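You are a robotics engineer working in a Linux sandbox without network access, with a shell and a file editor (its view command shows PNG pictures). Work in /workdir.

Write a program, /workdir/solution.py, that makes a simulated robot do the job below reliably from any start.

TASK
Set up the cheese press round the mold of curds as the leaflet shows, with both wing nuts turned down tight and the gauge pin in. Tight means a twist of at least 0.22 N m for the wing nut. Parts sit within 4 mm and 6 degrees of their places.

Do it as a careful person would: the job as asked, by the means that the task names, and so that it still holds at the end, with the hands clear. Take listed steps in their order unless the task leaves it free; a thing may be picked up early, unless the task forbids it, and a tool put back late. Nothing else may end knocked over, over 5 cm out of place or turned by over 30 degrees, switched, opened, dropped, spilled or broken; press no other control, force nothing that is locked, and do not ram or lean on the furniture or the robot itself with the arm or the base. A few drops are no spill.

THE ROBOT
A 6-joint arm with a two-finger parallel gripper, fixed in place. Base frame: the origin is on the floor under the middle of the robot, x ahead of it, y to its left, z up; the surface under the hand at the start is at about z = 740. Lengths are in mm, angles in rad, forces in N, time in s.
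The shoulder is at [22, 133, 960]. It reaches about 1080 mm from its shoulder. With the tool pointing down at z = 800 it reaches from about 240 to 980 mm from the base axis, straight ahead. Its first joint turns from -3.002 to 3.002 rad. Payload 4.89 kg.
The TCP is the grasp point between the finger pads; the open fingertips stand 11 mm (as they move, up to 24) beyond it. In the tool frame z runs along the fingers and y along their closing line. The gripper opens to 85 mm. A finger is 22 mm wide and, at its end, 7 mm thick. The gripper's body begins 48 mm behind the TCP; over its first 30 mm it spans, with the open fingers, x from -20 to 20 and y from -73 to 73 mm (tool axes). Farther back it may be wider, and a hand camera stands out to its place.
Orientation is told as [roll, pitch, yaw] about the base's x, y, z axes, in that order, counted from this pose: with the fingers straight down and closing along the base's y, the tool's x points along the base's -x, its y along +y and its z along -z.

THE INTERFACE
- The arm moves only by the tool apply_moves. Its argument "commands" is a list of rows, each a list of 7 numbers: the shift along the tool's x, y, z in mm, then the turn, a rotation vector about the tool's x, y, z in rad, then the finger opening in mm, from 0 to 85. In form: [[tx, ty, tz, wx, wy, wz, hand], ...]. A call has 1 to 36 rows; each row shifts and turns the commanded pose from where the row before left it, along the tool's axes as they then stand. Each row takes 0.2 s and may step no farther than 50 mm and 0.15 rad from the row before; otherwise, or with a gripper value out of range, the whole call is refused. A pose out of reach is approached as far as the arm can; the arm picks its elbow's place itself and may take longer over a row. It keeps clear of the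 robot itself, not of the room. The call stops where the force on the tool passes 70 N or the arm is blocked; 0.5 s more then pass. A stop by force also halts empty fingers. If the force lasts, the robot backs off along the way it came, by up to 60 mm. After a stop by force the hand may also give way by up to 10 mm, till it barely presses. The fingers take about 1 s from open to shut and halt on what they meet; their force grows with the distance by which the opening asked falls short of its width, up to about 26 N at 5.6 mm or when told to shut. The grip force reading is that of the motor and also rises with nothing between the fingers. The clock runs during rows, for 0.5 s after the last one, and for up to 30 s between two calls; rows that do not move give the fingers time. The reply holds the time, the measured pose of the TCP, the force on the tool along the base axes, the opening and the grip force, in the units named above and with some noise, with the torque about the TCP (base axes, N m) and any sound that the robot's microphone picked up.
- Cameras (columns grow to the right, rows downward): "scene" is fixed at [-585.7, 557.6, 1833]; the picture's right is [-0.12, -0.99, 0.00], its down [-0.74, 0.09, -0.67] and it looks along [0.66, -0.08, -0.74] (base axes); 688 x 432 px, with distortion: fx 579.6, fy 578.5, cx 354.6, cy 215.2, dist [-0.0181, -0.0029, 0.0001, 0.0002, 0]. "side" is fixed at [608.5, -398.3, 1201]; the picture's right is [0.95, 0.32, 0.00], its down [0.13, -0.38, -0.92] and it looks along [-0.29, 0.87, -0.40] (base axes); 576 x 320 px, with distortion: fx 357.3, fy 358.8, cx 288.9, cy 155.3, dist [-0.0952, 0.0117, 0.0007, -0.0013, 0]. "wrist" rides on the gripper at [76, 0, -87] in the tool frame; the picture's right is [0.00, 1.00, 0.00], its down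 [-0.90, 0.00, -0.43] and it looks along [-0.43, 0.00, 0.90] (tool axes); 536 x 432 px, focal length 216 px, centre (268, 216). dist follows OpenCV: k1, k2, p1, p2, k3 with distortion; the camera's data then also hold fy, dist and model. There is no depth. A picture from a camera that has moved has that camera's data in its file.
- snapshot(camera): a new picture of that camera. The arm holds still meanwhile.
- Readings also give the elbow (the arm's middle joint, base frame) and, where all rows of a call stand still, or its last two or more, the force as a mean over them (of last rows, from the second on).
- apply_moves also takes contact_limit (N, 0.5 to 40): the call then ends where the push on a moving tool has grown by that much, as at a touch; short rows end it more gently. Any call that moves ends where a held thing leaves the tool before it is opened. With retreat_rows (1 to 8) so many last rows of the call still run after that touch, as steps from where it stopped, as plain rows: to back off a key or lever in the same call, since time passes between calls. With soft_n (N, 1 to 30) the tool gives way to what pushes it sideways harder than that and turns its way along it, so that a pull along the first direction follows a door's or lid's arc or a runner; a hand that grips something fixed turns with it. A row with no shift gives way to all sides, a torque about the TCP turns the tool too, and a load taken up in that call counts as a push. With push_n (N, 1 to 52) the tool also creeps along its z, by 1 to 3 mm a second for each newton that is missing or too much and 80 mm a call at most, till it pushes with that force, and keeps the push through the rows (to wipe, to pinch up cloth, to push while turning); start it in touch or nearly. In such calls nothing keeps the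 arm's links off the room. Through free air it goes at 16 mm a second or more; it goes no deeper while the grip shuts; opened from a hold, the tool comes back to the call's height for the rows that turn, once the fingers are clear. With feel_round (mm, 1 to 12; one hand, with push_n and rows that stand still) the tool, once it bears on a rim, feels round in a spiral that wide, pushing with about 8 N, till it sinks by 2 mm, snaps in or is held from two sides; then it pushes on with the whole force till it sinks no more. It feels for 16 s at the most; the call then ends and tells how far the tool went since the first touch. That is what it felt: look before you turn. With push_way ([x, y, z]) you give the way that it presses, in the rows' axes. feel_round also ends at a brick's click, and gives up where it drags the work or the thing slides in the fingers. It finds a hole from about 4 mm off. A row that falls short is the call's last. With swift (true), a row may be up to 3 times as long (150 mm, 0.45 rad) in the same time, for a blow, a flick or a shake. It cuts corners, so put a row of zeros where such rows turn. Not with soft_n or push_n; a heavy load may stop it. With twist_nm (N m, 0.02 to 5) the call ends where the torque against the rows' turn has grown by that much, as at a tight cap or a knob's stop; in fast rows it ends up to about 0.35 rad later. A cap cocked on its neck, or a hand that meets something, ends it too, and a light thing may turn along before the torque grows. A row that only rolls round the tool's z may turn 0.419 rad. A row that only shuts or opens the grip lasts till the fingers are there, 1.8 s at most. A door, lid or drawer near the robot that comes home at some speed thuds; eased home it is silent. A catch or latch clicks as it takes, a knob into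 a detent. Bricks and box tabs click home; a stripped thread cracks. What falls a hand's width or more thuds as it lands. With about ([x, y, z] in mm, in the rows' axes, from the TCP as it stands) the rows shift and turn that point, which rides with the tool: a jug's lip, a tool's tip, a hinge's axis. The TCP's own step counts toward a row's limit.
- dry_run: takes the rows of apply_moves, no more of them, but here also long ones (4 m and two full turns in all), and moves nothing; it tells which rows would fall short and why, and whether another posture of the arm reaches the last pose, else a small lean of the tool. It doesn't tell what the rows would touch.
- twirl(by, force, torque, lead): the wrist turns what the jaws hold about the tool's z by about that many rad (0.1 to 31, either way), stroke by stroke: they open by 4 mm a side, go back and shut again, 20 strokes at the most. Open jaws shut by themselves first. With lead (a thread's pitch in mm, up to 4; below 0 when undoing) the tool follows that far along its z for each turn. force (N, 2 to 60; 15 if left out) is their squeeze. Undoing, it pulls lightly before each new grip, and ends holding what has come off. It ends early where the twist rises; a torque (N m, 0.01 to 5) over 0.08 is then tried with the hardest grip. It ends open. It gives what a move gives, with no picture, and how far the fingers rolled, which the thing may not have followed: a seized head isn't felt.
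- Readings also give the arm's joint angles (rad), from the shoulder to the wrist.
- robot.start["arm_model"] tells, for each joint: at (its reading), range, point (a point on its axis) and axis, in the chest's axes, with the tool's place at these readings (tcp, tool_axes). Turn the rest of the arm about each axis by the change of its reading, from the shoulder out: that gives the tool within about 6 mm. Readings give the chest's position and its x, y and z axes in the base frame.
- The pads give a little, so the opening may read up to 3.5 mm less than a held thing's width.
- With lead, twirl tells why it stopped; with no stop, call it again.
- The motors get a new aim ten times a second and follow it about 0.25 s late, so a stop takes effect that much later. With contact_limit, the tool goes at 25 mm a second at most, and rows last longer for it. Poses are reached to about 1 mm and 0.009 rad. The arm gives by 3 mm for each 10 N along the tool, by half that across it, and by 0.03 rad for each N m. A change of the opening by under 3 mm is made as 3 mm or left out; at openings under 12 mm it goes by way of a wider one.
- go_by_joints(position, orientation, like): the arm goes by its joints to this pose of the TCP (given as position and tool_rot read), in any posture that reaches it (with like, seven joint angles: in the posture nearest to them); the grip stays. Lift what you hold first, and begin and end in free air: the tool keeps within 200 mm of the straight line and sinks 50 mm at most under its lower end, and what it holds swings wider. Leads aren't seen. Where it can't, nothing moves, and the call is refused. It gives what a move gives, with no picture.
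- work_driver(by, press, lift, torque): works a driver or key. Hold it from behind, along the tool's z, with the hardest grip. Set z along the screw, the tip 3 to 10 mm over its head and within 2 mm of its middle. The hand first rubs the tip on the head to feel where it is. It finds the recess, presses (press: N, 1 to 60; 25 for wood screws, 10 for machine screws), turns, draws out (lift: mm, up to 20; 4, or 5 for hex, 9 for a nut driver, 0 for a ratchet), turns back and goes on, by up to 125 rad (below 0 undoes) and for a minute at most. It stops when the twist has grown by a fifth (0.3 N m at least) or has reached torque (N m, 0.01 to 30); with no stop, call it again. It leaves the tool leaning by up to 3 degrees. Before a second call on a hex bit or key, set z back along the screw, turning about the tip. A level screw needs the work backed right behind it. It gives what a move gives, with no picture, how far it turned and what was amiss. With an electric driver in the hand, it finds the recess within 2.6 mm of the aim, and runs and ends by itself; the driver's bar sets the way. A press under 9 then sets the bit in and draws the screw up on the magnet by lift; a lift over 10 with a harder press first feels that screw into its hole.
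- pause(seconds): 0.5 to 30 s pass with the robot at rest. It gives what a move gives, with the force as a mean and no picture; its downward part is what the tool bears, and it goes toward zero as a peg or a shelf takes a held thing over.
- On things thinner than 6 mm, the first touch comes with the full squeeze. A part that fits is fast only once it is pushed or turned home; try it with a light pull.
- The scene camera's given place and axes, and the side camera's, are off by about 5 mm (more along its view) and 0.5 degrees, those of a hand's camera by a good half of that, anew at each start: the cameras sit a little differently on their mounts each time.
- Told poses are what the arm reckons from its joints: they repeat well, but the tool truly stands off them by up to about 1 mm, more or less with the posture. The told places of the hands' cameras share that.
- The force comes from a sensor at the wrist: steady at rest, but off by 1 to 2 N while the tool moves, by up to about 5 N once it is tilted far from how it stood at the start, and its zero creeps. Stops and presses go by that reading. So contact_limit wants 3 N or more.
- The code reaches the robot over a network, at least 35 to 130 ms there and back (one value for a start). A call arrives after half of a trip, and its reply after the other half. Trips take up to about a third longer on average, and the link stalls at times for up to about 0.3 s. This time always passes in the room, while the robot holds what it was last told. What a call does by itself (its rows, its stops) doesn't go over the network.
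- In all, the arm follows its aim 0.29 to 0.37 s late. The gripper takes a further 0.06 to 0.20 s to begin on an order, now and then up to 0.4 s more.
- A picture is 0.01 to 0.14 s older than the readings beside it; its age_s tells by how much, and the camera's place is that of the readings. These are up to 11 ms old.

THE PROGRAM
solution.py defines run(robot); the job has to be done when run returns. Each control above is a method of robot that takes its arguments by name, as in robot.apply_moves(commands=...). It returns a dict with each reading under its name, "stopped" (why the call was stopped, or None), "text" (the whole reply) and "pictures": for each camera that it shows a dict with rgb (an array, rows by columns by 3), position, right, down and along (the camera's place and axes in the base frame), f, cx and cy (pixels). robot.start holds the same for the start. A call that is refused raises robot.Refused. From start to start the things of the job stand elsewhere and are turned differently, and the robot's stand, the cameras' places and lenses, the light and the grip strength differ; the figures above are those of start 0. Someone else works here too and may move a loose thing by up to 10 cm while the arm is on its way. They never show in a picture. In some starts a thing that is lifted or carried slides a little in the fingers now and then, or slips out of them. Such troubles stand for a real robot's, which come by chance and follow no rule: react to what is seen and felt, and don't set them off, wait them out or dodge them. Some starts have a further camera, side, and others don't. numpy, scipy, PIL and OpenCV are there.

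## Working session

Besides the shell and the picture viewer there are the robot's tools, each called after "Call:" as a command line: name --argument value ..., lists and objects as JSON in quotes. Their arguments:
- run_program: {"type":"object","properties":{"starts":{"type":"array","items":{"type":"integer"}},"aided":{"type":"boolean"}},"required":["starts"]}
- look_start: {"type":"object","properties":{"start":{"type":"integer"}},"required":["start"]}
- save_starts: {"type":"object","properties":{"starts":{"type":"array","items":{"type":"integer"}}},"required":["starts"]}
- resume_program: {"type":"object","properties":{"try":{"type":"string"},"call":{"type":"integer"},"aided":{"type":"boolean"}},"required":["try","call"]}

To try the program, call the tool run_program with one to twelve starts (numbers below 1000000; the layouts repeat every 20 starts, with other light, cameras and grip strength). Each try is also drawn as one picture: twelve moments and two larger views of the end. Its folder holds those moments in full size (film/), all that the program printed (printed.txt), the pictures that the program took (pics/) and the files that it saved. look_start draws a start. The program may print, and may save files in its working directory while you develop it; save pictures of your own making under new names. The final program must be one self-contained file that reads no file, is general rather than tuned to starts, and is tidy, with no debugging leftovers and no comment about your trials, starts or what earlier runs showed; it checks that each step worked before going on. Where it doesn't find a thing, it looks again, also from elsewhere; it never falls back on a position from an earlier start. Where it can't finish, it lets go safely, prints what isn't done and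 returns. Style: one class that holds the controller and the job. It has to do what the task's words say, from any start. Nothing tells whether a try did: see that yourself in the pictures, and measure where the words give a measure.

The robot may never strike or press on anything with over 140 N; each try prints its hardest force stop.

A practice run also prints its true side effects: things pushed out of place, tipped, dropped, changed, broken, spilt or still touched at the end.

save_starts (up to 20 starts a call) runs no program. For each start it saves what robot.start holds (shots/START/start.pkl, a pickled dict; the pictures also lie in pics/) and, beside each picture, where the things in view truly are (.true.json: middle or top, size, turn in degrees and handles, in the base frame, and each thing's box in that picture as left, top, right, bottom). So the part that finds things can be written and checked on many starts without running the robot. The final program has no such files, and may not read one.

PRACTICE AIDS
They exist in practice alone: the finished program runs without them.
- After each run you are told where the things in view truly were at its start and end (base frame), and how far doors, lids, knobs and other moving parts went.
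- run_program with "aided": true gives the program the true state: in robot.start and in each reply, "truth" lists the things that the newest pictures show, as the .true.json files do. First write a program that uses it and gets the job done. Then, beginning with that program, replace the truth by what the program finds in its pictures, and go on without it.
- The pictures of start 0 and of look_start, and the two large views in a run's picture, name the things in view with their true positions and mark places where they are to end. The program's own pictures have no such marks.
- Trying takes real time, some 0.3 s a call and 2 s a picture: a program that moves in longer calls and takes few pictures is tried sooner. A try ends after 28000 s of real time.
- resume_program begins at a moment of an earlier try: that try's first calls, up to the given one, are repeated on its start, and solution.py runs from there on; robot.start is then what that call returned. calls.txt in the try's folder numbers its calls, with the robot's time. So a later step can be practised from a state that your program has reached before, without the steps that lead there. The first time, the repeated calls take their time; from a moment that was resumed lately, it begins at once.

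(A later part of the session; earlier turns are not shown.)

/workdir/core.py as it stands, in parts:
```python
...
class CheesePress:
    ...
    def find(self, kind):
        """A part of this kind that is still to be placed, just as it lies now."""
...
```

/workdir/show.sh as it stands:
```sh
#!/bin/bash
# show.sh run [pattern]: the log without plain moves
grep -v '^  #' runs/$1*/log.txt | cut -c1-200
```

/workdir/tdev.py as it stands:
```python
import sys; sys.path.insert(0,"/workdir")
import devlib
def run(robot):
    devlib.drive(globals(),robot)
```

Call:
run_program --starts '[29,20,21,27]' --aided true

```text
start 29: the program ran to its end; ended at 1108 s after 503 calls; force stops 0; side effects: none; picture: runs/025_start29/film.png
truly, at the start (base frame, mm): cheese press base middle [537.0, 495.0, 853.0], turned -45.0 degrees; whey dish middle [406.0, 690.0, 763.0], turned -45.0 degrees; curd mold middle [265.0, 732.0, 784.0], turned -45.0 degrees; follower disc middle [285.0, 459.0, 765.0], turned -132.0 degrees; pusher block middle [163.0, 603.0, 771.0], turned 32.0 degrees; press bar middle [484.0, 366.0, 760.0], turned 136.0 degrees; top bar middle [802.0, 350.0, 758.0], turned -45.0 degrees; spring seat middle [694.0, 395.0, 756.0], turned -45.0 degrees; press spring middle [594.0, 130.0, 756.0], turned -113.0 degrees; brass collar middle [605.0, 259.0, 756.0], turned 6.0 degrees; spring seat middle [751.0, 308.0, 756.0], turned 129.0 degrees; press spring middle [614.0, 198.0, 768.0], turned -115.0 degrees; brass collar middle [665.0, 272.0, 756.0], turned 38.0 degrees; gauge pin middle [707.0, 134.0, 792.0], turned -45.0 degrees; wing nut middle [678.0, 172.0, 760.0], turned -48.0 degrees; wing nut middle [682.0, 82.0, 760.0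], turned -160.0 degrees
truly, at the end (base frame, mm): cheese press base middle [538.0, 496.0, 853.0], turned -45.0 degrees; whey dish middle [539.0, 497.0, 790.0], turned -15.0 degrees; curd mold middle [537.0, 497.0, 815.0], turned -97.0 degrees; follower disc middle [536.0, 497.0, 837.0], turned -155.0 degrees; pusher block middle [535.0, 497.0, 851.0], turned 24.0 degrees; press bar middle [538.0, 496.0, 878.0], turned 135.0 degrees; top bar middle [803.0, 350.0, 758.0], turned -45.0 degrees; spring seat middle [694.0, 395.0, 756.0], turned -45.0 degrees; press spring middle [594.0, 130.0, 756.0], turned -113.0 degrees; brass collar middle [605.0, 259.0, 756.0], turned 6.0 degrees; spring seat middle [605.0, 428.0, 890.0], turned 116.0 degrees; press spring middle [614.0, 198.0, 768.0], turned -115.0 degrees; brass collar middle [665.0, 272.0, 756.0], turned 38.0 degrees; gauge pin middle [707.0, 135.0, 792.0], turned -45.0 degrees; wing nut middle [677.0, 174.0, 760.0], turned -48.0 degrees; wing nut middle [683.0, 83.0, 761.0], turned -160.0 degrees
Not finished, as something is in the way of the fingers. Not in place: seat, spring, spring, top bar, collar, collar, nut, nut, pin. The wing nuts are not tight.
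real 3268 s, cpu 296 s, setbacks ['the mat is nowhere to be seen', 'something is in the way of the fingers', 'something is in the way of the fingers', 'the press bar is not in its place', 'something is in the way of the fingers', 'something is in the way of the fingers', 'the seat is no longer where it was', 'something is in the way of the fingers', 'something is in the way of the fingers', 'something is in the way of the fingers', 'no free way for the arm', 'something is in the way of the fingers']

start 20: the program ran to its end; ended at 1249 s after 664 calls; force stops 0; side effects: none; picture: runs/025_start20/film.png
truly, at the start (base frame, mm): cheese press base middle [361.0, 530.0, 853.0], turned -45.0 degrees; whey dish middle [230.0, 725.0, 763.0], turned -45.0 degrees; curd mold middle [88.0, 767.0, 784.0], turned -45.0 degrees; follower disc middle [102.0, 568.0, 766.0], turned 113.0 degrees; pusher block middle [-17.0, 686.0, 771.0], turned -63.0 degrees; press bar middle [254.0, 463.0, 760.0], turned 130.0 degrees; top bar middle [626.0, 385.0, 758.0], turned -45.0 degrees; spring seat middle [402.0, 254.0, 756.0], turned -137.0 degrees; press spring middle [615.0, 130.0, 756.0], turned 123.0 degrees; brass collar middle [477.0, 257.0, 756.0], turned -87.0 degrees; spring seat middle [496.0, 325.0, 756.0], turned 73.0 degrees; press spring middle [392.0, 183.0, 749.0], turned 135.0 degrees; brass collar middle [617.0, 275.0, 756.0], turned -102.0 degrees; gauge pin middle [530.0, 170.0, 792.0], turned -45.0 degrees; wing nut middle [504.0, 99.0, 750.0], turned 66.0 degrees; wing nut middle [519.0, 371.0, 760.0], turned 90.0 degrees
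truly, at the end (base frame, mm): cheese press base middle [361.0, 530.0, 853.0], turned -45.0 degrees; whey dish middle [361.0, 531.0, 790.0], turned -14.0 degrees; curd mold middle [362.0, 532.0, 815.0], turned -53.0 degrees; follower disc middle [361.0, 532.0, 837.0], turned 69.0 degrees; pusher block middle [360.0, 532.0, 851.0], turned -73.0 degrees; press bar middle [361.0, 531.0, 878.0], turned 135.0 degrees; top bar middle [626.0, 386.0, 758.0], turned -45.0 degrees; spring seat middle [428.0, 463.0, 890.0], turned -89.0 degrees; press spring middle [615.0, 130.0, 756.0], turned 123.0 degrees; brass collar middle [477.0, 257.0, 756.0], turned -87.0 degrees; spring seat middle [496.0, 325.0, 756.0], turned 73.0 degrees; press spring middle [392.0, 183.0, 749.0], turned 135.0 degrees; brass collar middle [617.0, 275.0, 756.0], turned -102.0 degrees; gauge pin middle [530.0, 170.0, 792.0], turned -45.0 degrees; wing nut middle [504.0, 99.0, 750.0], turned 67.0 degrees; wing nut middle [519.0, 373.0, 761.0], turned 90.0 degrees
CUT OFF at seat
real 3131 s, cpu 261 s, setbacks ['the mat is nowhere to be seen', 'the mat is nowhere to be seen', 'the mat is nowhere to be seen', 'the mat is nowhere to be seen', 'the mold is nowhere to be seen', 'something is in the way of the fingers', 'something is in the way of the fingers', 'something is in the way of the fingers', 'something is in the way of the fingers', 'something is in the way of the fingers', 'something is in the way of the fingers', 'something is in the way of the fingers', 'something is in the way of the fingers', 'something is in the way of the fingers']

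start 21: the program ran to its end; ended at 2736 s after 1658 calls; force stops 0; side effects: none; picture: runs/025_start21/film.png
truly, at the start (base frame, mm): cheese press base middle [396.0, 566.0, 853.0], turned -45.0 degrees; whey dish middle [265.0, 760.0, 763.0], turned -45.0 degrees; curd mold middle [124.0, 803.0, 784.0], turned -45.0 degrees; follower disc middle [87.0, 580.0, 764.0], turned 153.0 degrees; pusher block middle [6.0, 785.0, 768.0], turned 117.0 degrees; press bar middle [337.0, 422.0, 760.0], turned -34.0 degrees; top bar middle [661.0, 421.0, 758.0], turned -45.0 degrees; spring seat middle [675.0, 244.0, 753.0], turned 40.0 degrees; press spring middle [454.0, 301.0, 768.0], turned 149.0 degrees; brass collar middle [637.0, 282.0, 756.0], turned 128.0 degrees; spring seat middle [598.0, 416.0, 756.0], turned 120.0 degrees; press spring middle [554.0, 158.0, 768.0], turned 135.0 degrees; brass collar middle [706.0, 304.0, 756.0], turned -94.0 degrees; gauge pin middle [566.0, 205.0, 792.0], turned -45.0 degrees; wing nut middle [445.0, 197.0, 749.0], turned -175.0 degrees; wing nut middle [648.0, 198.0, 749.0], turned -89.0 degrees
truly, at the end (base frame, mm): cheese press base middle [396.0, 566.0, 853.0], turned -45.0 degrees; whey dish middle [396.0, 566.0, 790.0], turned -15.0 degrees; curd mold middle [395.0, 565.0, 815.0], turned -51.0 degrees; follower disc middle [395.0, 566.0, 837.0], turned 120.0 degrees; pusher block middle [6.0, 785.0, 768.0], turned 117.0 degrees; press bar middle [337.0, 422.0, 760.0], turned -34.0 degrees; top bar middle [661.0, 421.0, 758.0], turned -45.0 degrees; spring seat middle [675.0, 244.0, 753.0], turned 40.0 degrees; press spring middle [454.0, 301.0, 768.0], turned 149.0 degrees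; brass collar middle [637.0, 282.0, 756.0], turned 128.0 degrees; spring seat middle [598.0, 416.0, 756.0], turned 120.0 degrees; press spring middle [554.0, 158.0, 768.0], turned 135.0 degrees; brass collar middle [706.0, 304.0, 756.0], turned -94.0 degrees; gauge pin middle [566.0, 205.0, 792.0], turned -45.0 degrees; wing nut middle [445.0, 197.0, 749.0], turned -175.0 degrees; wing nut middle [648.0, 198.0, 749.0], turned -89.0 degrees
Not finished, as the pusher is nowhere to be seen. Not in place: pusher, press bar, seat, seat, spring, spring, top bar, collar, collar, nut, nut, pin. The wing nuts are not tight.
real 6394 s, cpu 515 s, setbacks ['the mat is nowhere to be seen', 'the pusher is nowhere to be seen', 'the pusher is nowhere to be seen', 'the pusher is nowhere to be seen', 'the pusher is nowhere to be seen', 'the pusher is nowhere to be seen', 'the pusher is nowhere to be seen', 'the pusher is nowhere to be seen', 'the pusher is nowhere to be seen']

start 27: the program ran to its end; ended at 305 s after 121 calls; force stops 0; side effects: none; picture: runs/025_start27/film.png
truly, at the start (base frame, mm): cheese press base middle [467.0, 495.0, 853.0], turned -45.0 degrees; whey dish middle [336.0, 689.0, 763.0], turned -45.0 degrees; curd mold middle [194.0, 732.0, 784.0], turned -45.0 degrees; follower disc middle [198.0, 571.0, 766.0], turned -72.0 degrees; pusher block middle [88.0, 656.0, 771.0], turned -33.0 degrees; press bar middle [361.0, 389.0, 760.0], turned -45.0 degrees; top bar middle [732.0, 350.0, 758.0], turned -45.0 degrees; spring seat middle [653.0, 360.0, 756.0], turned -77.0 degrees; press spring middle [678.0, 122.0, 768.0], turned -108.0 degrees; brass collar middle [833.0, 241.0, 744.0], turned 38.0 degrees; spring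 seat middle [659.0, 35.0, 744.0], turned -53.0 degrees; press spring middle [735.0, 214.0, 768.0], turned -176.0 degrees; brass collar middle [694.0, 293.0, 756.0], turned 143.0 degrees; gauge pin middle [636.0, 134.0, 792.0], turned -45.0 degrees; wing nut middle [516.0, 157.0, 750.0], turned 47.0 degrees; wing nut middle [730.0, 147.0, 749.0], turned 72.0 degrees
truly, at the end (base frame, mm): cheese press base middle [467.0, 495.0, 853.0], turned -45.0 degrees; whey dish middle [336.0, 689.0, 763.0], turned -45.0 degrees; curd mold middle [194.0, 732.0, 784.0], turned -45.0 degrees; follower disc middle [198.0, 571.0, 766.0], turned -72.0 degrees; pusher block middle [88.0, 656.0, 771.0], turned -33.0 degrees; press bar middle [361.0, 389.0, 760.0], turned -45.0 degrees; top bar middle [732.0, 350.0, 758.0], turned -45.0 degrees; spring seat middle [653.0, 360.0, 756.0], turned -77.0 degrees; press spring middle [678.0, 122.0, 768.0], turned -108.0 degrees; brass collar middle [833.0, 241.0, 744.0], turned 38.0 degrees; spring seat middle [659.0, 35.0, 744.0], turned -53.0 degrees; press spring middle [735.0, 214.0, 768.0], turned -176.0 degrees; brass collar middle [694.0, 293.0, 756.0], turned 142.0 degrees; gauge pin middle [636.0, 134.0, 792.0], turned -45.0 degrees; wing nut middle [516.0, 157.0, 750.0], turned 47.0 degrees; wing nut middle [730.0, 147.0, 749.0], turned 73.0 degrees
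Not finished, as the mat is nowhere to be seen. Not in place: dish, mold, follower, pusher, press bar, seat, seat, spring, spring, top bar, collar, collar, nut, nut, pin. The wing nuts are not tight.
real 648 s, cpu 70 s, setbacks ['the mat is nowhere to be seen', 'the mat is nowhere to be seen', 'the mat is nowhere to be seen', 'the mat is nowhere to be seen', 'the mat is nowhere to be seen', 'the mat is nowhere to be seen', 'the mat is nowhere to be seen', 'the mat is nowhere to be seen']
```

```bash
cd /workdir
./show.sh 025_start29 | cut -c1-230 | head -75
```

```text
#13 calibrate_camera 739.32 [536.93 495.78 777.32] [ 1.51  2.28 -2.3 ] (0.80 0.85 0.78 0.75)
#13 survey FAILED[the mat is nowhere to be seen] (dish mold follower press bar top bar pusher seat spring collar nut pin) ()
#13 advance FAILED[the mat is nowhere to be seen] dish 32.70 85.73 9.53
#15 recover ?
#28 calibrate_camera 739.62 [536.99 495.75 777.62] [-1.06  1.88 -2.49] (0.82 0.84 0.76 0.68)
#42 scan [694.   398.65 745.62] (spring collar nut)
#46 scan [664.8  266.36 745.62] (spring nut)
#50 scan [594.56 134.44 745.62] (nut)
#54 scan [280.95 846.6  745.62] (nut)
#60 scan [685.09  78.72 745.62] (nut)
#64 scan [984.67 260.27 745.62] (nut)
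#68 scan [703.87 568.66 745.62] (nut)
#72 scan [557.73 505.75 739.59] (nut)
#76 scan [475.1  418.73 739.89] (nut)
#80 scan [470.7  588.38 739.51] (nut)
#84 scan [562.12 336.1  739.97] (nut)
#88 scan [388.08 501.36 739.8 ] (nut)
#92 scan [553.33 675.4  739.22] (nut)
#96 scan [392.47 331.71 740.18] (nut)
#100 scan [383.68 671.01 739.43] (nut)
#104 scan [479.49 249.08 740.26] (nut)
#108 scan [305.45 414.34 740.09] (nut)
#112 scan [301.06 583.98 739.72] (nut)
#116 scan [814.4  427.52 739.47] (nut)
#120 scan [466.31 758.03 739.13] (nut)
#124 scan [218.43 496.96 740.01] ()
#124 survey () ((dish err[-0.1 -0.1 -2.3] T0) (mold err[-0.1 -0.2  0.5] T0) (follower err[ 0.2  0.8 -0.7] T16) (press bar err[-0.1 -0.1 -1.2] T0) (top bar err[ 0.4  1.3 -2.2] T0) (pusher err[0.8 0.3 1
#124 advance dish 376.30 839.11 170.82
#130 find dish 0.51 310.67 [408.71 688.63 755.1 ] axis 1.00 err[ 2.7 -1.4 -7.9] T0
#136 reach FAILED[something is in the way of the fingers] 9.39 9.67 True [-0.46  0.37  6.99]
#136 pick FAILED[something is in the way of the fingers] dish z [ 0.05 -0.   -1.  ] seen 0.48 w 4 15.60 grip ?
#136 take FAILED[something is in the way of the fingers] dish 40 True 0.08
#136 advance FAILED[something is in the way of the fingers] dish 398.40 890.71 174.29
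#138 recover ?
#144 find dish 0.48 265.66 [409.3  688.6  753.78] axis 1.00 err[ 3.3 -1.4 -9.2] T0
#150 reach FAILED[something is in the way of the fingers] 6.65 7.04 True [-0.9   0.39  8.85]
#150 pick FAILED[something is in the way of the fingers] dish z [ 0.07 -0.01 -1.  ] seen 0.47 w 4 15.90 grip ?
#150 take FAILED[something is in the way of the fingers] dish 40 True 0.09
#150 advance FAILED[something is in the way of the fingers] dish 424.30 968.62 178.26
#152 recover ?
#158 find dish 0.49 279.38 [408.97 688.1  755.15] axis 1.00 err[ 3.  -0.9 -7.8] T0
#164 reach 16.24 16.61 False [-0.33 -0.1  -0.86]
#166 pick dish z [ 0.06 -0.02 -1.  ] seen 0.38 w 4 2.70 grip [-0.08 63.5  22.99]
#166 take dish 40 True 0.10
#168 study_grip dish False 0.53 0.57 [ 0.08 -0.83  0.02] [ 0.25 -0.65 -1.04] [-0.96 -3.42 -0.01]
#168 shows_press True 719.78
#170 study_grip dish False 0.53 0.59 [ 0.02 -0.62 -0.01] [ 0.2  -0.66 -1.21] [-0.71 -3.49 -0.01]
#170 shows_press True 96.28
#170 study_slot 0.69 [[ 1.45  0.1  -0.02]]
#170 aim dish 0.00 [ 0.02  0.   -1.  ]
#175 tap [592. 527.] 7 -1.50 (-0.72 [-0.04  0.43])
#181 check dish 0.65 0.53 [ 1.02  0.37 -0.39] [ 1.41  2.08 11.68] err[ 1.5  0.2 -0.7] T0
#181 advance dish 477.10 1113.60 184.45
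#187 find mold 0.49 164.72 [266.61 732.33 779.05] axis 1.00 err[ 1.6  0.3 -4.9] T0
#193 reach 50.82 50.88 False [-0.23 -0.22 -0.29]
#195 pick mold z [-0.  0. -1.] seen 0.49 w 4 3.90 grip [-0.66 43.5  36.62]
#195 take mold 40 True 0.00
#197 study_grip mold False 0.40 0.43 [-0.16  0.32 -0.03] [ 0.48 -0.81 -3.51] [ 1.26  0.03 -0.  ]
#197 shows_press True 1159.14
#199 study_grip mold False 0.46 0.43 [ 0.07  0.35 -0.05] [ 0.22 -0.1  -2.7 ] [ 0.6  -0.08  0.  ]
#199 shows_press True 476.52
#199 study_slot 0.60 [[-1.44 -0.74 -0.  ]]
#199 aim mold 0.00 [-0.01 -0.03 -1.  ]
#203 tap [549. 454.] 7 -1.50 (-1.90 [-0.75  0.12])
#209 check mold 0.76 0.65 [0.21 1.15 0.04] [-0.03  1.04 37.  ] err[ 0.8  0.6 -0.4] T0
#209 advance mold 522.30 1229.77 188.51
#215 find follower 0.70 198.59 [285.91 458.4  763.8 ] axis 0.96 err[ 0.9 -0.6 -1.2] T16
#221 reach 19.22 18.21 False [-0.59 -0.57 -0.26]
#223 pick follower z [ 0.18  0.2  -0.96] seen 0.61 w 25 26.10 grip [-0.89  0.   21.48]
#223 take follower 40 True 0.29
#225 study_grip follower False 0.57 0.60 [ 0.5  -1.43  0.  ] [ 0.38 -1.42  2.05] [ 0.48 -3.02  0.  ]
#225 shows_press True 1269.49
#227 study_grip follower False 0.56 0.58 [ 0.69 -1.32 -0.02] [ 0.47 -1.44  1.96] [ 0.6  -3.09  0.  ]
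#227 shows_press True 950.78
#227 study_slot 0.65 [[-0.66 -1.33  0.  ]]
```

```bash
cd /workdir && ls && wc -l src/*.py
```

```text
__pycache__
build.py
cal.py
ck
collect.py
core.py
dev.py
devlib.py
geo.py
mock.py
mont.py
off.py
ortho.py
pics
runs
rv.py
shots
show.sh
solution.py
src
start0
t1.py
t2.py
t3.py
t4.py
t5.py
t6.py
t7.py
tdev.py
tool_list.py
viz.py
  195 src/1_geometry.py
  153 src/2_parts.py
  285 src/3_vision.py
   62 src/4_arm.py
  219 src/5_control.py
  202 src/6_search.py
  303 src/7_hands.py
  114 src/8_job.py
 1533 total
```

```bash
cd /workdir && cat src/1_geometry.py src/2_parts.py
```

```text
"""Sets up a cheese press round a mold of curds, step by step as its leaflet shows.

Every part is known by its shape and found by fitting that shape to the edges in the hand
camera's pictures. Lengths are in mm, angles in rad, and poses are 4 x 4 matrices.
"""
from collections import Counter
from contextlib import suppress
from functools import lru_cache
from itertools import islice, product
from types import SimpleNamespace

import cv2
import numpy as np
from scipy.spatial import cKDTree
from scipy.spatial.transform import Rotation

X, Y, Z = np.eye(3)
DOWN = np.diag([-1.0, 1.0, -1.0])       # the tool's axes at zero roll, pitch and yaw


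# ---------------------------------------------------------------------------- geometry

def unit(vector):
    vector = np.asarray(vector, float)
    return vector / (np.linalg.norm(vector, axis=-1, keepdims=True) + 1e-12)


def turn(vector):
    """The rotation matrix of a rotation vector."""
    return cv2.Rodrigues(np.asarray(vector, float))[0]


def rotvec(matrix):
    return Rotation.from_matrix(matrix[:3, :3]).as_rotvec()


def pose(place=(0, 0, 0), axes=np.eye(3)):
    matrix = np.eye(4)
    matrix[:3, :3], matrix[:3, 3] = axes, place
    return matrix


def inverse(frame):
    return pose(-frame[:3, :3].T @ frame[:3, 3], frame[:3, :3].T)


def carry(frame, points):
    """Points given in a frame, in that frame's parent."""
    return np.asarray(points, float) @ frame[:3, :3].T + frame[:3, 3]


def shifted(frame, by):
    return pose(frame[:3, 3] + by, frame[:3, :3])


def heading(vector):
    return np.arctan2(vector[1], vector[0])


def bearing(angle):
    """The level direction at this angle from x."""
    return np.array([np.cos(angle), np.sin(angle), 0.0])


def angle_between(a, b):
    return np.arccos(np.clip(unit(a) @ unit(b), -1, 1))


def swing(a, b):
    """The smallest rotation that takes direction a to direction b."""
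    axis = np.cross(a, b)
    if np.linalg.norm(axis) < 1e-9:
        axis = np.cross(a, unit([0.6, 0.7, 0.1]))
    return turn(unit(axis) * angle_between(a, b))


def flat_distance(a, b):
    return np.hypot(a[0] - b[0], a[1] - b[1])


def facing_away(frame):
    """A level pose, turned round if need be so that its y points away from the robot."""
    return frame @ pose(axes=turn(np.pi * (frame[:2, 1] @ frame[:2, 3] < 0) * Z))


def levelled(frame):
    """The nearest pose whose z is upright or upside down."""
    return pose(frame[:3, 3], swing(frame[:3, 2], np.copysign(1, frame[2, 2]) * Z) @ frame[:3, :3])


def tube(inner, outer, low, high, x=0.0):
    """An upright tube, or with inner = 0 a cylinder."""
    return SimpleNamespace(inner=inner, outer=outer, low=low, high=high, x=x, planes=None)


def prism(polygon, low, high, axes=np.eye(3)):
    """A convex polygon (corners anticlockwise) drawn out along the third of the axes."""
    corners = np.array(polygon, float)
    sides = np.roll(corners, -1, axis=0) - corners
    normals = unit(np.c_[sides[:, 1], -sides[:, 0], np.zeros(len(sides))])
    reach = np.r_[(normals[:, :2] * corners).sum(1), high, -low]
    return SimpleNamespace(corners=corners, low=low, high=high, axes=axes, reach=reach,
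                           planes=np.r_[normals, [Z, -Z]] @ axes.T)


def box(x, y, z, chamfer=0.0):
    (x0, x1), (y0, y1), c = sorted(x), sorted(y), chamfer
    corners = [(x0 + c, y0), (x1 - c, y0), (x1, y0 + c), (x1, y1 - c),
               (x1 - c, y1), (x0 + c, y1), (x0, y1 - c), (x0, y0 + c)]
    return prism(corners if c else corners[::2], *sorted(z))


def hidden(solids, points, eye, skin=0.25):
    """Which of the points the solids hide from the eye."""
    sight = eye - points + 1e-9
    covered = np.zeros(len(points), bool)
    for solid in solids:
        if solid.planes is None:
            ends = (np.array([[solid.low + skin], [solid.high - skin]]) - points[:, 2]) / sight[:, 2]
            enter, leave = np.clip(np.sort(ends, axis=0), 0, 1)
            start, step = points[:, :2] - (solid.x, 0), sight[:, :2]
            nearest = np.clip(-(start * step).sum(1) / (step * step).sum(1), enter, leave)
            near, a, b = (np.hypot(*(start + t[:, None] * step).T) for t in (nearest, enter, leave))
            covered |= ((enter < leave) & (near < solid.outer - skin)
                        & (np.maximum(a, b) > solid.inner + skin))
        else:
            rate = sight @ solid.planes.T
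            cut = (solid.reach - skin - points @ solid.planes.T) / rate
            covered |= np.where(rate < 0, cut, 0).max(1) < np.where(rate > 0, cut, 1).min(1)
    return covered


def distance_to(solids, points):
    """About how far each point lies outside the solids; below zero inside them."""
    nearest = np.full(len(points), np.inf)
    for solid in solids:
        if solid.planes is None:
            radius = np.hypot(points[:, 0] - solid.x, points[:, 1])
            gaps = np.c_[radius - solid.outer, solid.inner - radius if solid.inner else -radius - 99,
                         points[:, 2] - solid.high, solid.low - points[:, 2]]
        else:
            gaps = points @ solid.planes.T - solid.reach
        nearest = np.minimum(nearest, gaps.max(1))
    return nearest


def circle(radius, z, step, x=0.0):
    """Points on a level circle, each followed by its tangent."""
    angles = np.linspace(0, 2 * np.pi, max(12, int(2 * np.pi * radius / step)), endpoint=False)
    c, s, zero = np.cos(angles), np.sin(angles), np.zeros(len(angles))
    return np.c_[x + radius * c, radius * s, z + zero, -s, c, zero]


def line(a, b, step):
    """Points on a straight edge, each followed by its tangent."""
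    a, b = np.asarray(a, float), np.asarray(b, float)
    count = max(1, round(np.linalg.norm(b - a) / step))
    along = (np.arange(count)[:, None] + 0.5) / count
    return np.c_[a + along * (b - a), np.tile(unit(b - a), (count, 1))]


def rims(solid, step, levels=None):
    """The edges round a solid's two end faces, or round its cuts at other levels."""
    levels = (solid.low, solid.high) if levels is None else levels
    if solid.planes is None:
        return np.vstack([circle(r, z, step, solid.x)
                          for r in (solid.inner, solid.outer) if r for z in levels])
    return np.vstack([line(solid.axes @ (*a, z), solid.axes @ (*b, z), step) for z in levels
                      for a, b in zip(solid.corners, np.roll(solid.corners, -1, axis=0))])


def skin_points(solids, step):
    """Points spread over the solids' sides and tops."""
    points = []
    for solid in solids:
        levels = np.linspace(solid.low, solid.high, 2 + int((solid.high - solid.low) / step))
        points.append(rims(solid, step, levels)[:, :3])
        if solid.planes is not None or not solid.inner:
            rim = rims(solid, 2 * step, [solid.high])[:, :3]
            middle = rim.mean(0)
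            rings = np.linalg.norm(rim - middle, axis=1).min() // (2 * step) + 1
            points += [middle + (rim - middle) * k / rings for k in np.arange(rings)]
    return np.vstack(points)


def shape(solids, step, marks=(), edges=None):
    """A part: its solids, and the edges that show on it, with round marks (radius, z, x)."""
    edges = [rims(solid, step) for solid in solids] if edges is None else edges
    edges = np.vstack(edges + [circle(r, z, min(step, 2.0) if r < 10 else step, x) for r, z, x in marks])
    edges = edges[distance_to(solids, edges[:, :3]) > -0.2]
    skin = skin_points(solids, 5.0)
    return SimpleNamespace(solids=solids, edges=edges, step=step, skin=skin,
                           radius=np.linalg.norm(skin, axis=1).max())


# ---------------------------------------------------------------------------- the parts and the hand

ROD_X, ROD_TOP, BOARD = 95.0, 176.0, 26.0     # the base's origin is the middle of its top face
MAT = 12.0                                    # the mat's thickness
PITCH, HUB = 1.25, 16.6                       # of a nut's thread, and the width of its hub
RUN = 5 * 2 * np.pi                           # about how far a nut turns from its rod's tip to its seat
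TIGHT = 0.5                                   # N m; leaves a margin over the 0.22 that is asked for

STEPS = [   # part, its place along the base, its height over the board, how far it is lowered in, its guide
    SimpleNamespace(kind=kind, x=x, height=height, drop=drop, guide=guide)
    for kind, places, height, drop, guide in [
        ("dish", [0], 11.7, 3, "base"),
        ("mold", [0], 37, 3, "dish"),
        ("follower", [0], 58.7, 25, "mold"),
        ("pusher", [0], 73, 19, "follower"),
        ("press bar", [0], 100, 84, "rod"),
        ("seat", [ROD_X, -ROD_X], 112, 68, "rod"),
        ("spring", [ROD_X, -ROD_X], 132, 60, "rod"),
        ("top bar", [0], 154, 28, "rod"),
        ("collar", [ROD_X, -ROD_X], 164, 16, "rod"),
        ("nut", [ROD_X, -ROD_X], 182.5, 4, "rod"),
        ("pin", [0], 180, 52, "top bar")]
    for x in places]


def wing(side):
    corners = [(7.5, -7.7), (17, -4.5), (21, 3), (19.7, 9.8), (15.7, 10.3), (7.5, 1.0)]
    return prism(corners, -1.5, 1.5, np.c_[side * X, Z, -side * Y])


PARTS = {
    "base": shape([box((-130, 130), (-75, 75), (-BOARD, 0), 9), tube(66.3, 71.7, 0, 3)]
                  + [tube(0, 4, 0, ROD_TOP - 1, x) for x in (-ROD_X, ROD_X)], 5.0,
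                  [(r, z, x) for x in (-ROD_X, ROD_X) for r, z in ((8, 2), (3, ROD_TOP))]),
    "dish": shape([tube(62, 65, -11, 11), tube(0, 63, -11, -8), tube(46, 49, -9, -5)], 4.0),
    "mold": shape([tube(42, 45, -32.5, 32.5), tube(0, 42, -32.5, 7)], 3.0),
    "follower": shape([tube(0, 40.8, -14.5, -6.5), tube(0, 12.5, -6.5, 14)], 2.5),
    "pusher": shape([tube(0, 27, -18, 18.5)], 2.5),
    "press bar": shape([box((-115, 115), (-17, 17), (-8, 8))], 4.0, [(4.6, 8, x) for x in (-ROD_X, ROD_X)]),
    "seat": shape([tube(4.8, 12.7, -3.2, 3.2)], 1.5),
    "spring": shape([tube(6.2, 8.5, -15, 15)], 1.5, [(8.5, z, 0) for z in (-9, -3, 3, 9)]),
    "top bar": shape([box((-115, 115), (-14, 14), (-6, 6))], 4.0, [(4.6, 6, -ROD_X), (5.5, 6, 0), (4.6, 6, ROD_X)]),
    "collar": shape([tube(4.8, 10.6, -3.3, 3.3)], 1.5),
    "nut": shape([tube(4, 8.3, -10.5, 1.5), wing(1), wing(-1)], 1.5),
    "pin": shape([tube(0, 4.2, -73, -5), tube(0, 9, -5, 5.5)], 2.0, [(7.3, 7, 0)]),
    "stand": shape([tube(5.5, 16.5, -7, 7)], 2.0),
    "rod": shape([tube(0, 4, -60, -1)], 1.5, [(3, 0, 0)]),
    "mat": shape([box((-420, 420), (-160, 160), (-MAT, 0), 12)], 12.0),
    "leaflet": shape([box((-250, 250), (0, 6), (0, 300))], 20.0),
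}


def fingertip(opening):
    """How far the fingertips stand beyond the TCP at this opening."""
    return np.sqrt(57.1 ** 2 - (opening / 2 - 5) ** 2) - 32.2


@lru_cache(maxsize=None)
def hand(opening):
    """The solids of the hand in the tool frame, and points on those that may come near a top."""
    tip, half = fingertip(opening), opening / 2
    solids = [box((38, 99), (-14, 14), (-124, -82)), box((-54, -28), (-16, 16), (-117, -80)),
              tube(0, 40, -200, -97), box((-20, 20), (-43, 43), (-98, -48))]
    for side in (1, -1):
        solids += [box((-11, 11), (side * half, side * (half + 7)), (tip - 38, tip)),
                   box((-8, 8), (side * (half + 5), side * (half + 14)), (tip - 38, tip - 9)),
                   box((-19, 19), (side * half, side * (half + 33)), (-50, tip - 36)),
                   box((-19, 19), (side * 10, side * max(66, half + 33)), (-92, -48))]
    return SimpleNamespace(solids=solids, skin=np.vstack([rims(solid, 3.0) for solid in solids])[:, :3])


def open_pads():
    """The open finger pads, with the edges of them that the hand camera sees."""
    solids, edges = [], []
    for side in (1, -1):
        near, far, back, tip = side * 42.65, side * 49.3, -26.2, 10.3
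        solids.append(box((-11, 11), (near, far), (back, tip)))
        path = [(-11, near, -12), (-11, near, tip), (11, near, tip), (11, far, tip),
                (11, far, back), (11, near, back), (11, near, tip)]
        edges += [line(a, b, 1.3) for a, b in zip(path, path[1:])]
    return shape(solids, 1.3, edges=edges)


def pinch(centre, closing, approach, width, depth, direct=True):
    """A way to take a part: the fingertips go so deep past the middle of the two contacts.

    Only a direct pinch leaves the part free to be put in its place.
    """
    return SimpleNamespace(frame=pose(centre, np.c_[np.cross(closing, approach), closing, approach]),
                           width=width, depth=depth, direct=direct)


def across(z, width, depth):
    """The pinches across a round part."""
    return [pinch(z * Z, way, -Z, width, depth) for way in ROUND]


def endways(z, width, approach):
    """The pinches of a part's two ends."""
    return [pinch(z * Z, side * Z, approach, width, 6, False) for side in (1, -1)]


PADS = open_pads()
ROUND = [bearing(angle) for angle in np.radians(np.arange(0, 360, 15))]
PINCHES = {
    "dish": [pinch(63.5 * side * way + 4 * Z, way, -Z, 4, 6) for way in ROUND for side in (1, -1)],
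    "mold": [pinch(43.5 * side * way + 22 * Z, way, -Z, 4, 10) for way in ROUND for side in (1, -1)],
    "follower": across(5, 25, 8),
    "pusher": across(10, 54, 8),
    "press bar": [pinch(x * X, side * Y, -Z, 34, 6) for x in (0, 12, -12, 24, -24) for side in (1, -1)],
    "seat": across(0, 25.6, 6) + endways(0, 8, X),
    "spring": across(4, 17, 7) + endways(0, 32, X),
    "top bar": [pinch(x * X, side * Y, -Z, 28, 5) for x in (0, 12, -12, 24, -24) for side in (1, -1)],
    "collar": across(0, 21.6, 6) + endways(0, 8, X),
    "nut": [pinch(3.5 * Z, side * X, -Z, 42, 6) for side in (1, -1)] + endways(-2.5, 15, Y),
    "pin": across(0, 18, 6),
}
LARGE = ("dish", "mold", "follower", "press bar", "top bar", "pusher")
SMALL = ("seat", "spring", "collar", "nut", "pin")
BARS = ("press bar", "top bar")
REVERSIBLE = ("seat", "spring", "collar")


def make_thing(kind, frame):
    """A part at a pose. Once it is in place it gets its step; the rest is a nut's progress."""
    return SimpleNamespace(kind=kind, part=PARTS[kind], pose=frame, step=None, turned=0.0, stiff=False, tight=False)


def resting(height, tilt=0, step=360, span=360, rolls=(0,)):
    """Poses of a part whose middle is so high over a top, with its axis tilted by so many degrees."""
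    return [pose(height * Z, turn(yaw * Z) @ turn(np.radians(tilt) * X) @ turn(np.radians(roll) * Z))
            for yaw in np.radians(np.arange(0, span, step)) for roll in rolls]


RESTING = {     # how each part may lie about; the first pose is the upright one
    "mat": resting(0),
    "base": resting(BOARD),
    "dish": resting(11),
    "mold": resting(32.5),
    "follower": resting(14.5) + resting(12, 14, 45),
    "pusher": resting(19) + resting(15, 21, 45),
    "press bar": resting(8),
    "top bar": resting(6),
    "pin": resting(73) + resting(9, 86, 6),
    "seat": resting(4) + resting(12.5, 48, 30) + resting(13, 90, 22.5, 180),
    "collar": resting(4) + resting(11, 48, 30) + resting(11, 90, 22.5, 180),
    "spring": resting(16) + resting(8.5, 90, 15, 180) + resting(15, 55, 30),
    "nut": (resting(10.5, 0, 15, 180) + resting(8.5, 90, 15, rolls=(0, 18, -18)) + resting(9.5, 90, 30, rolls=(40, -40))
            + resting(10, 140, 20) + resting(10.5, 180, 15, 180)),
}
TELLTALE = {"mat": 0, "base": 1, "dish": 11, "mold": 32.5, "follower": -6.5, "pusher": 18.5,
            "press bar": 8, "top bar": 6, "pin": 6}       # the level of the edges that give a part away
```

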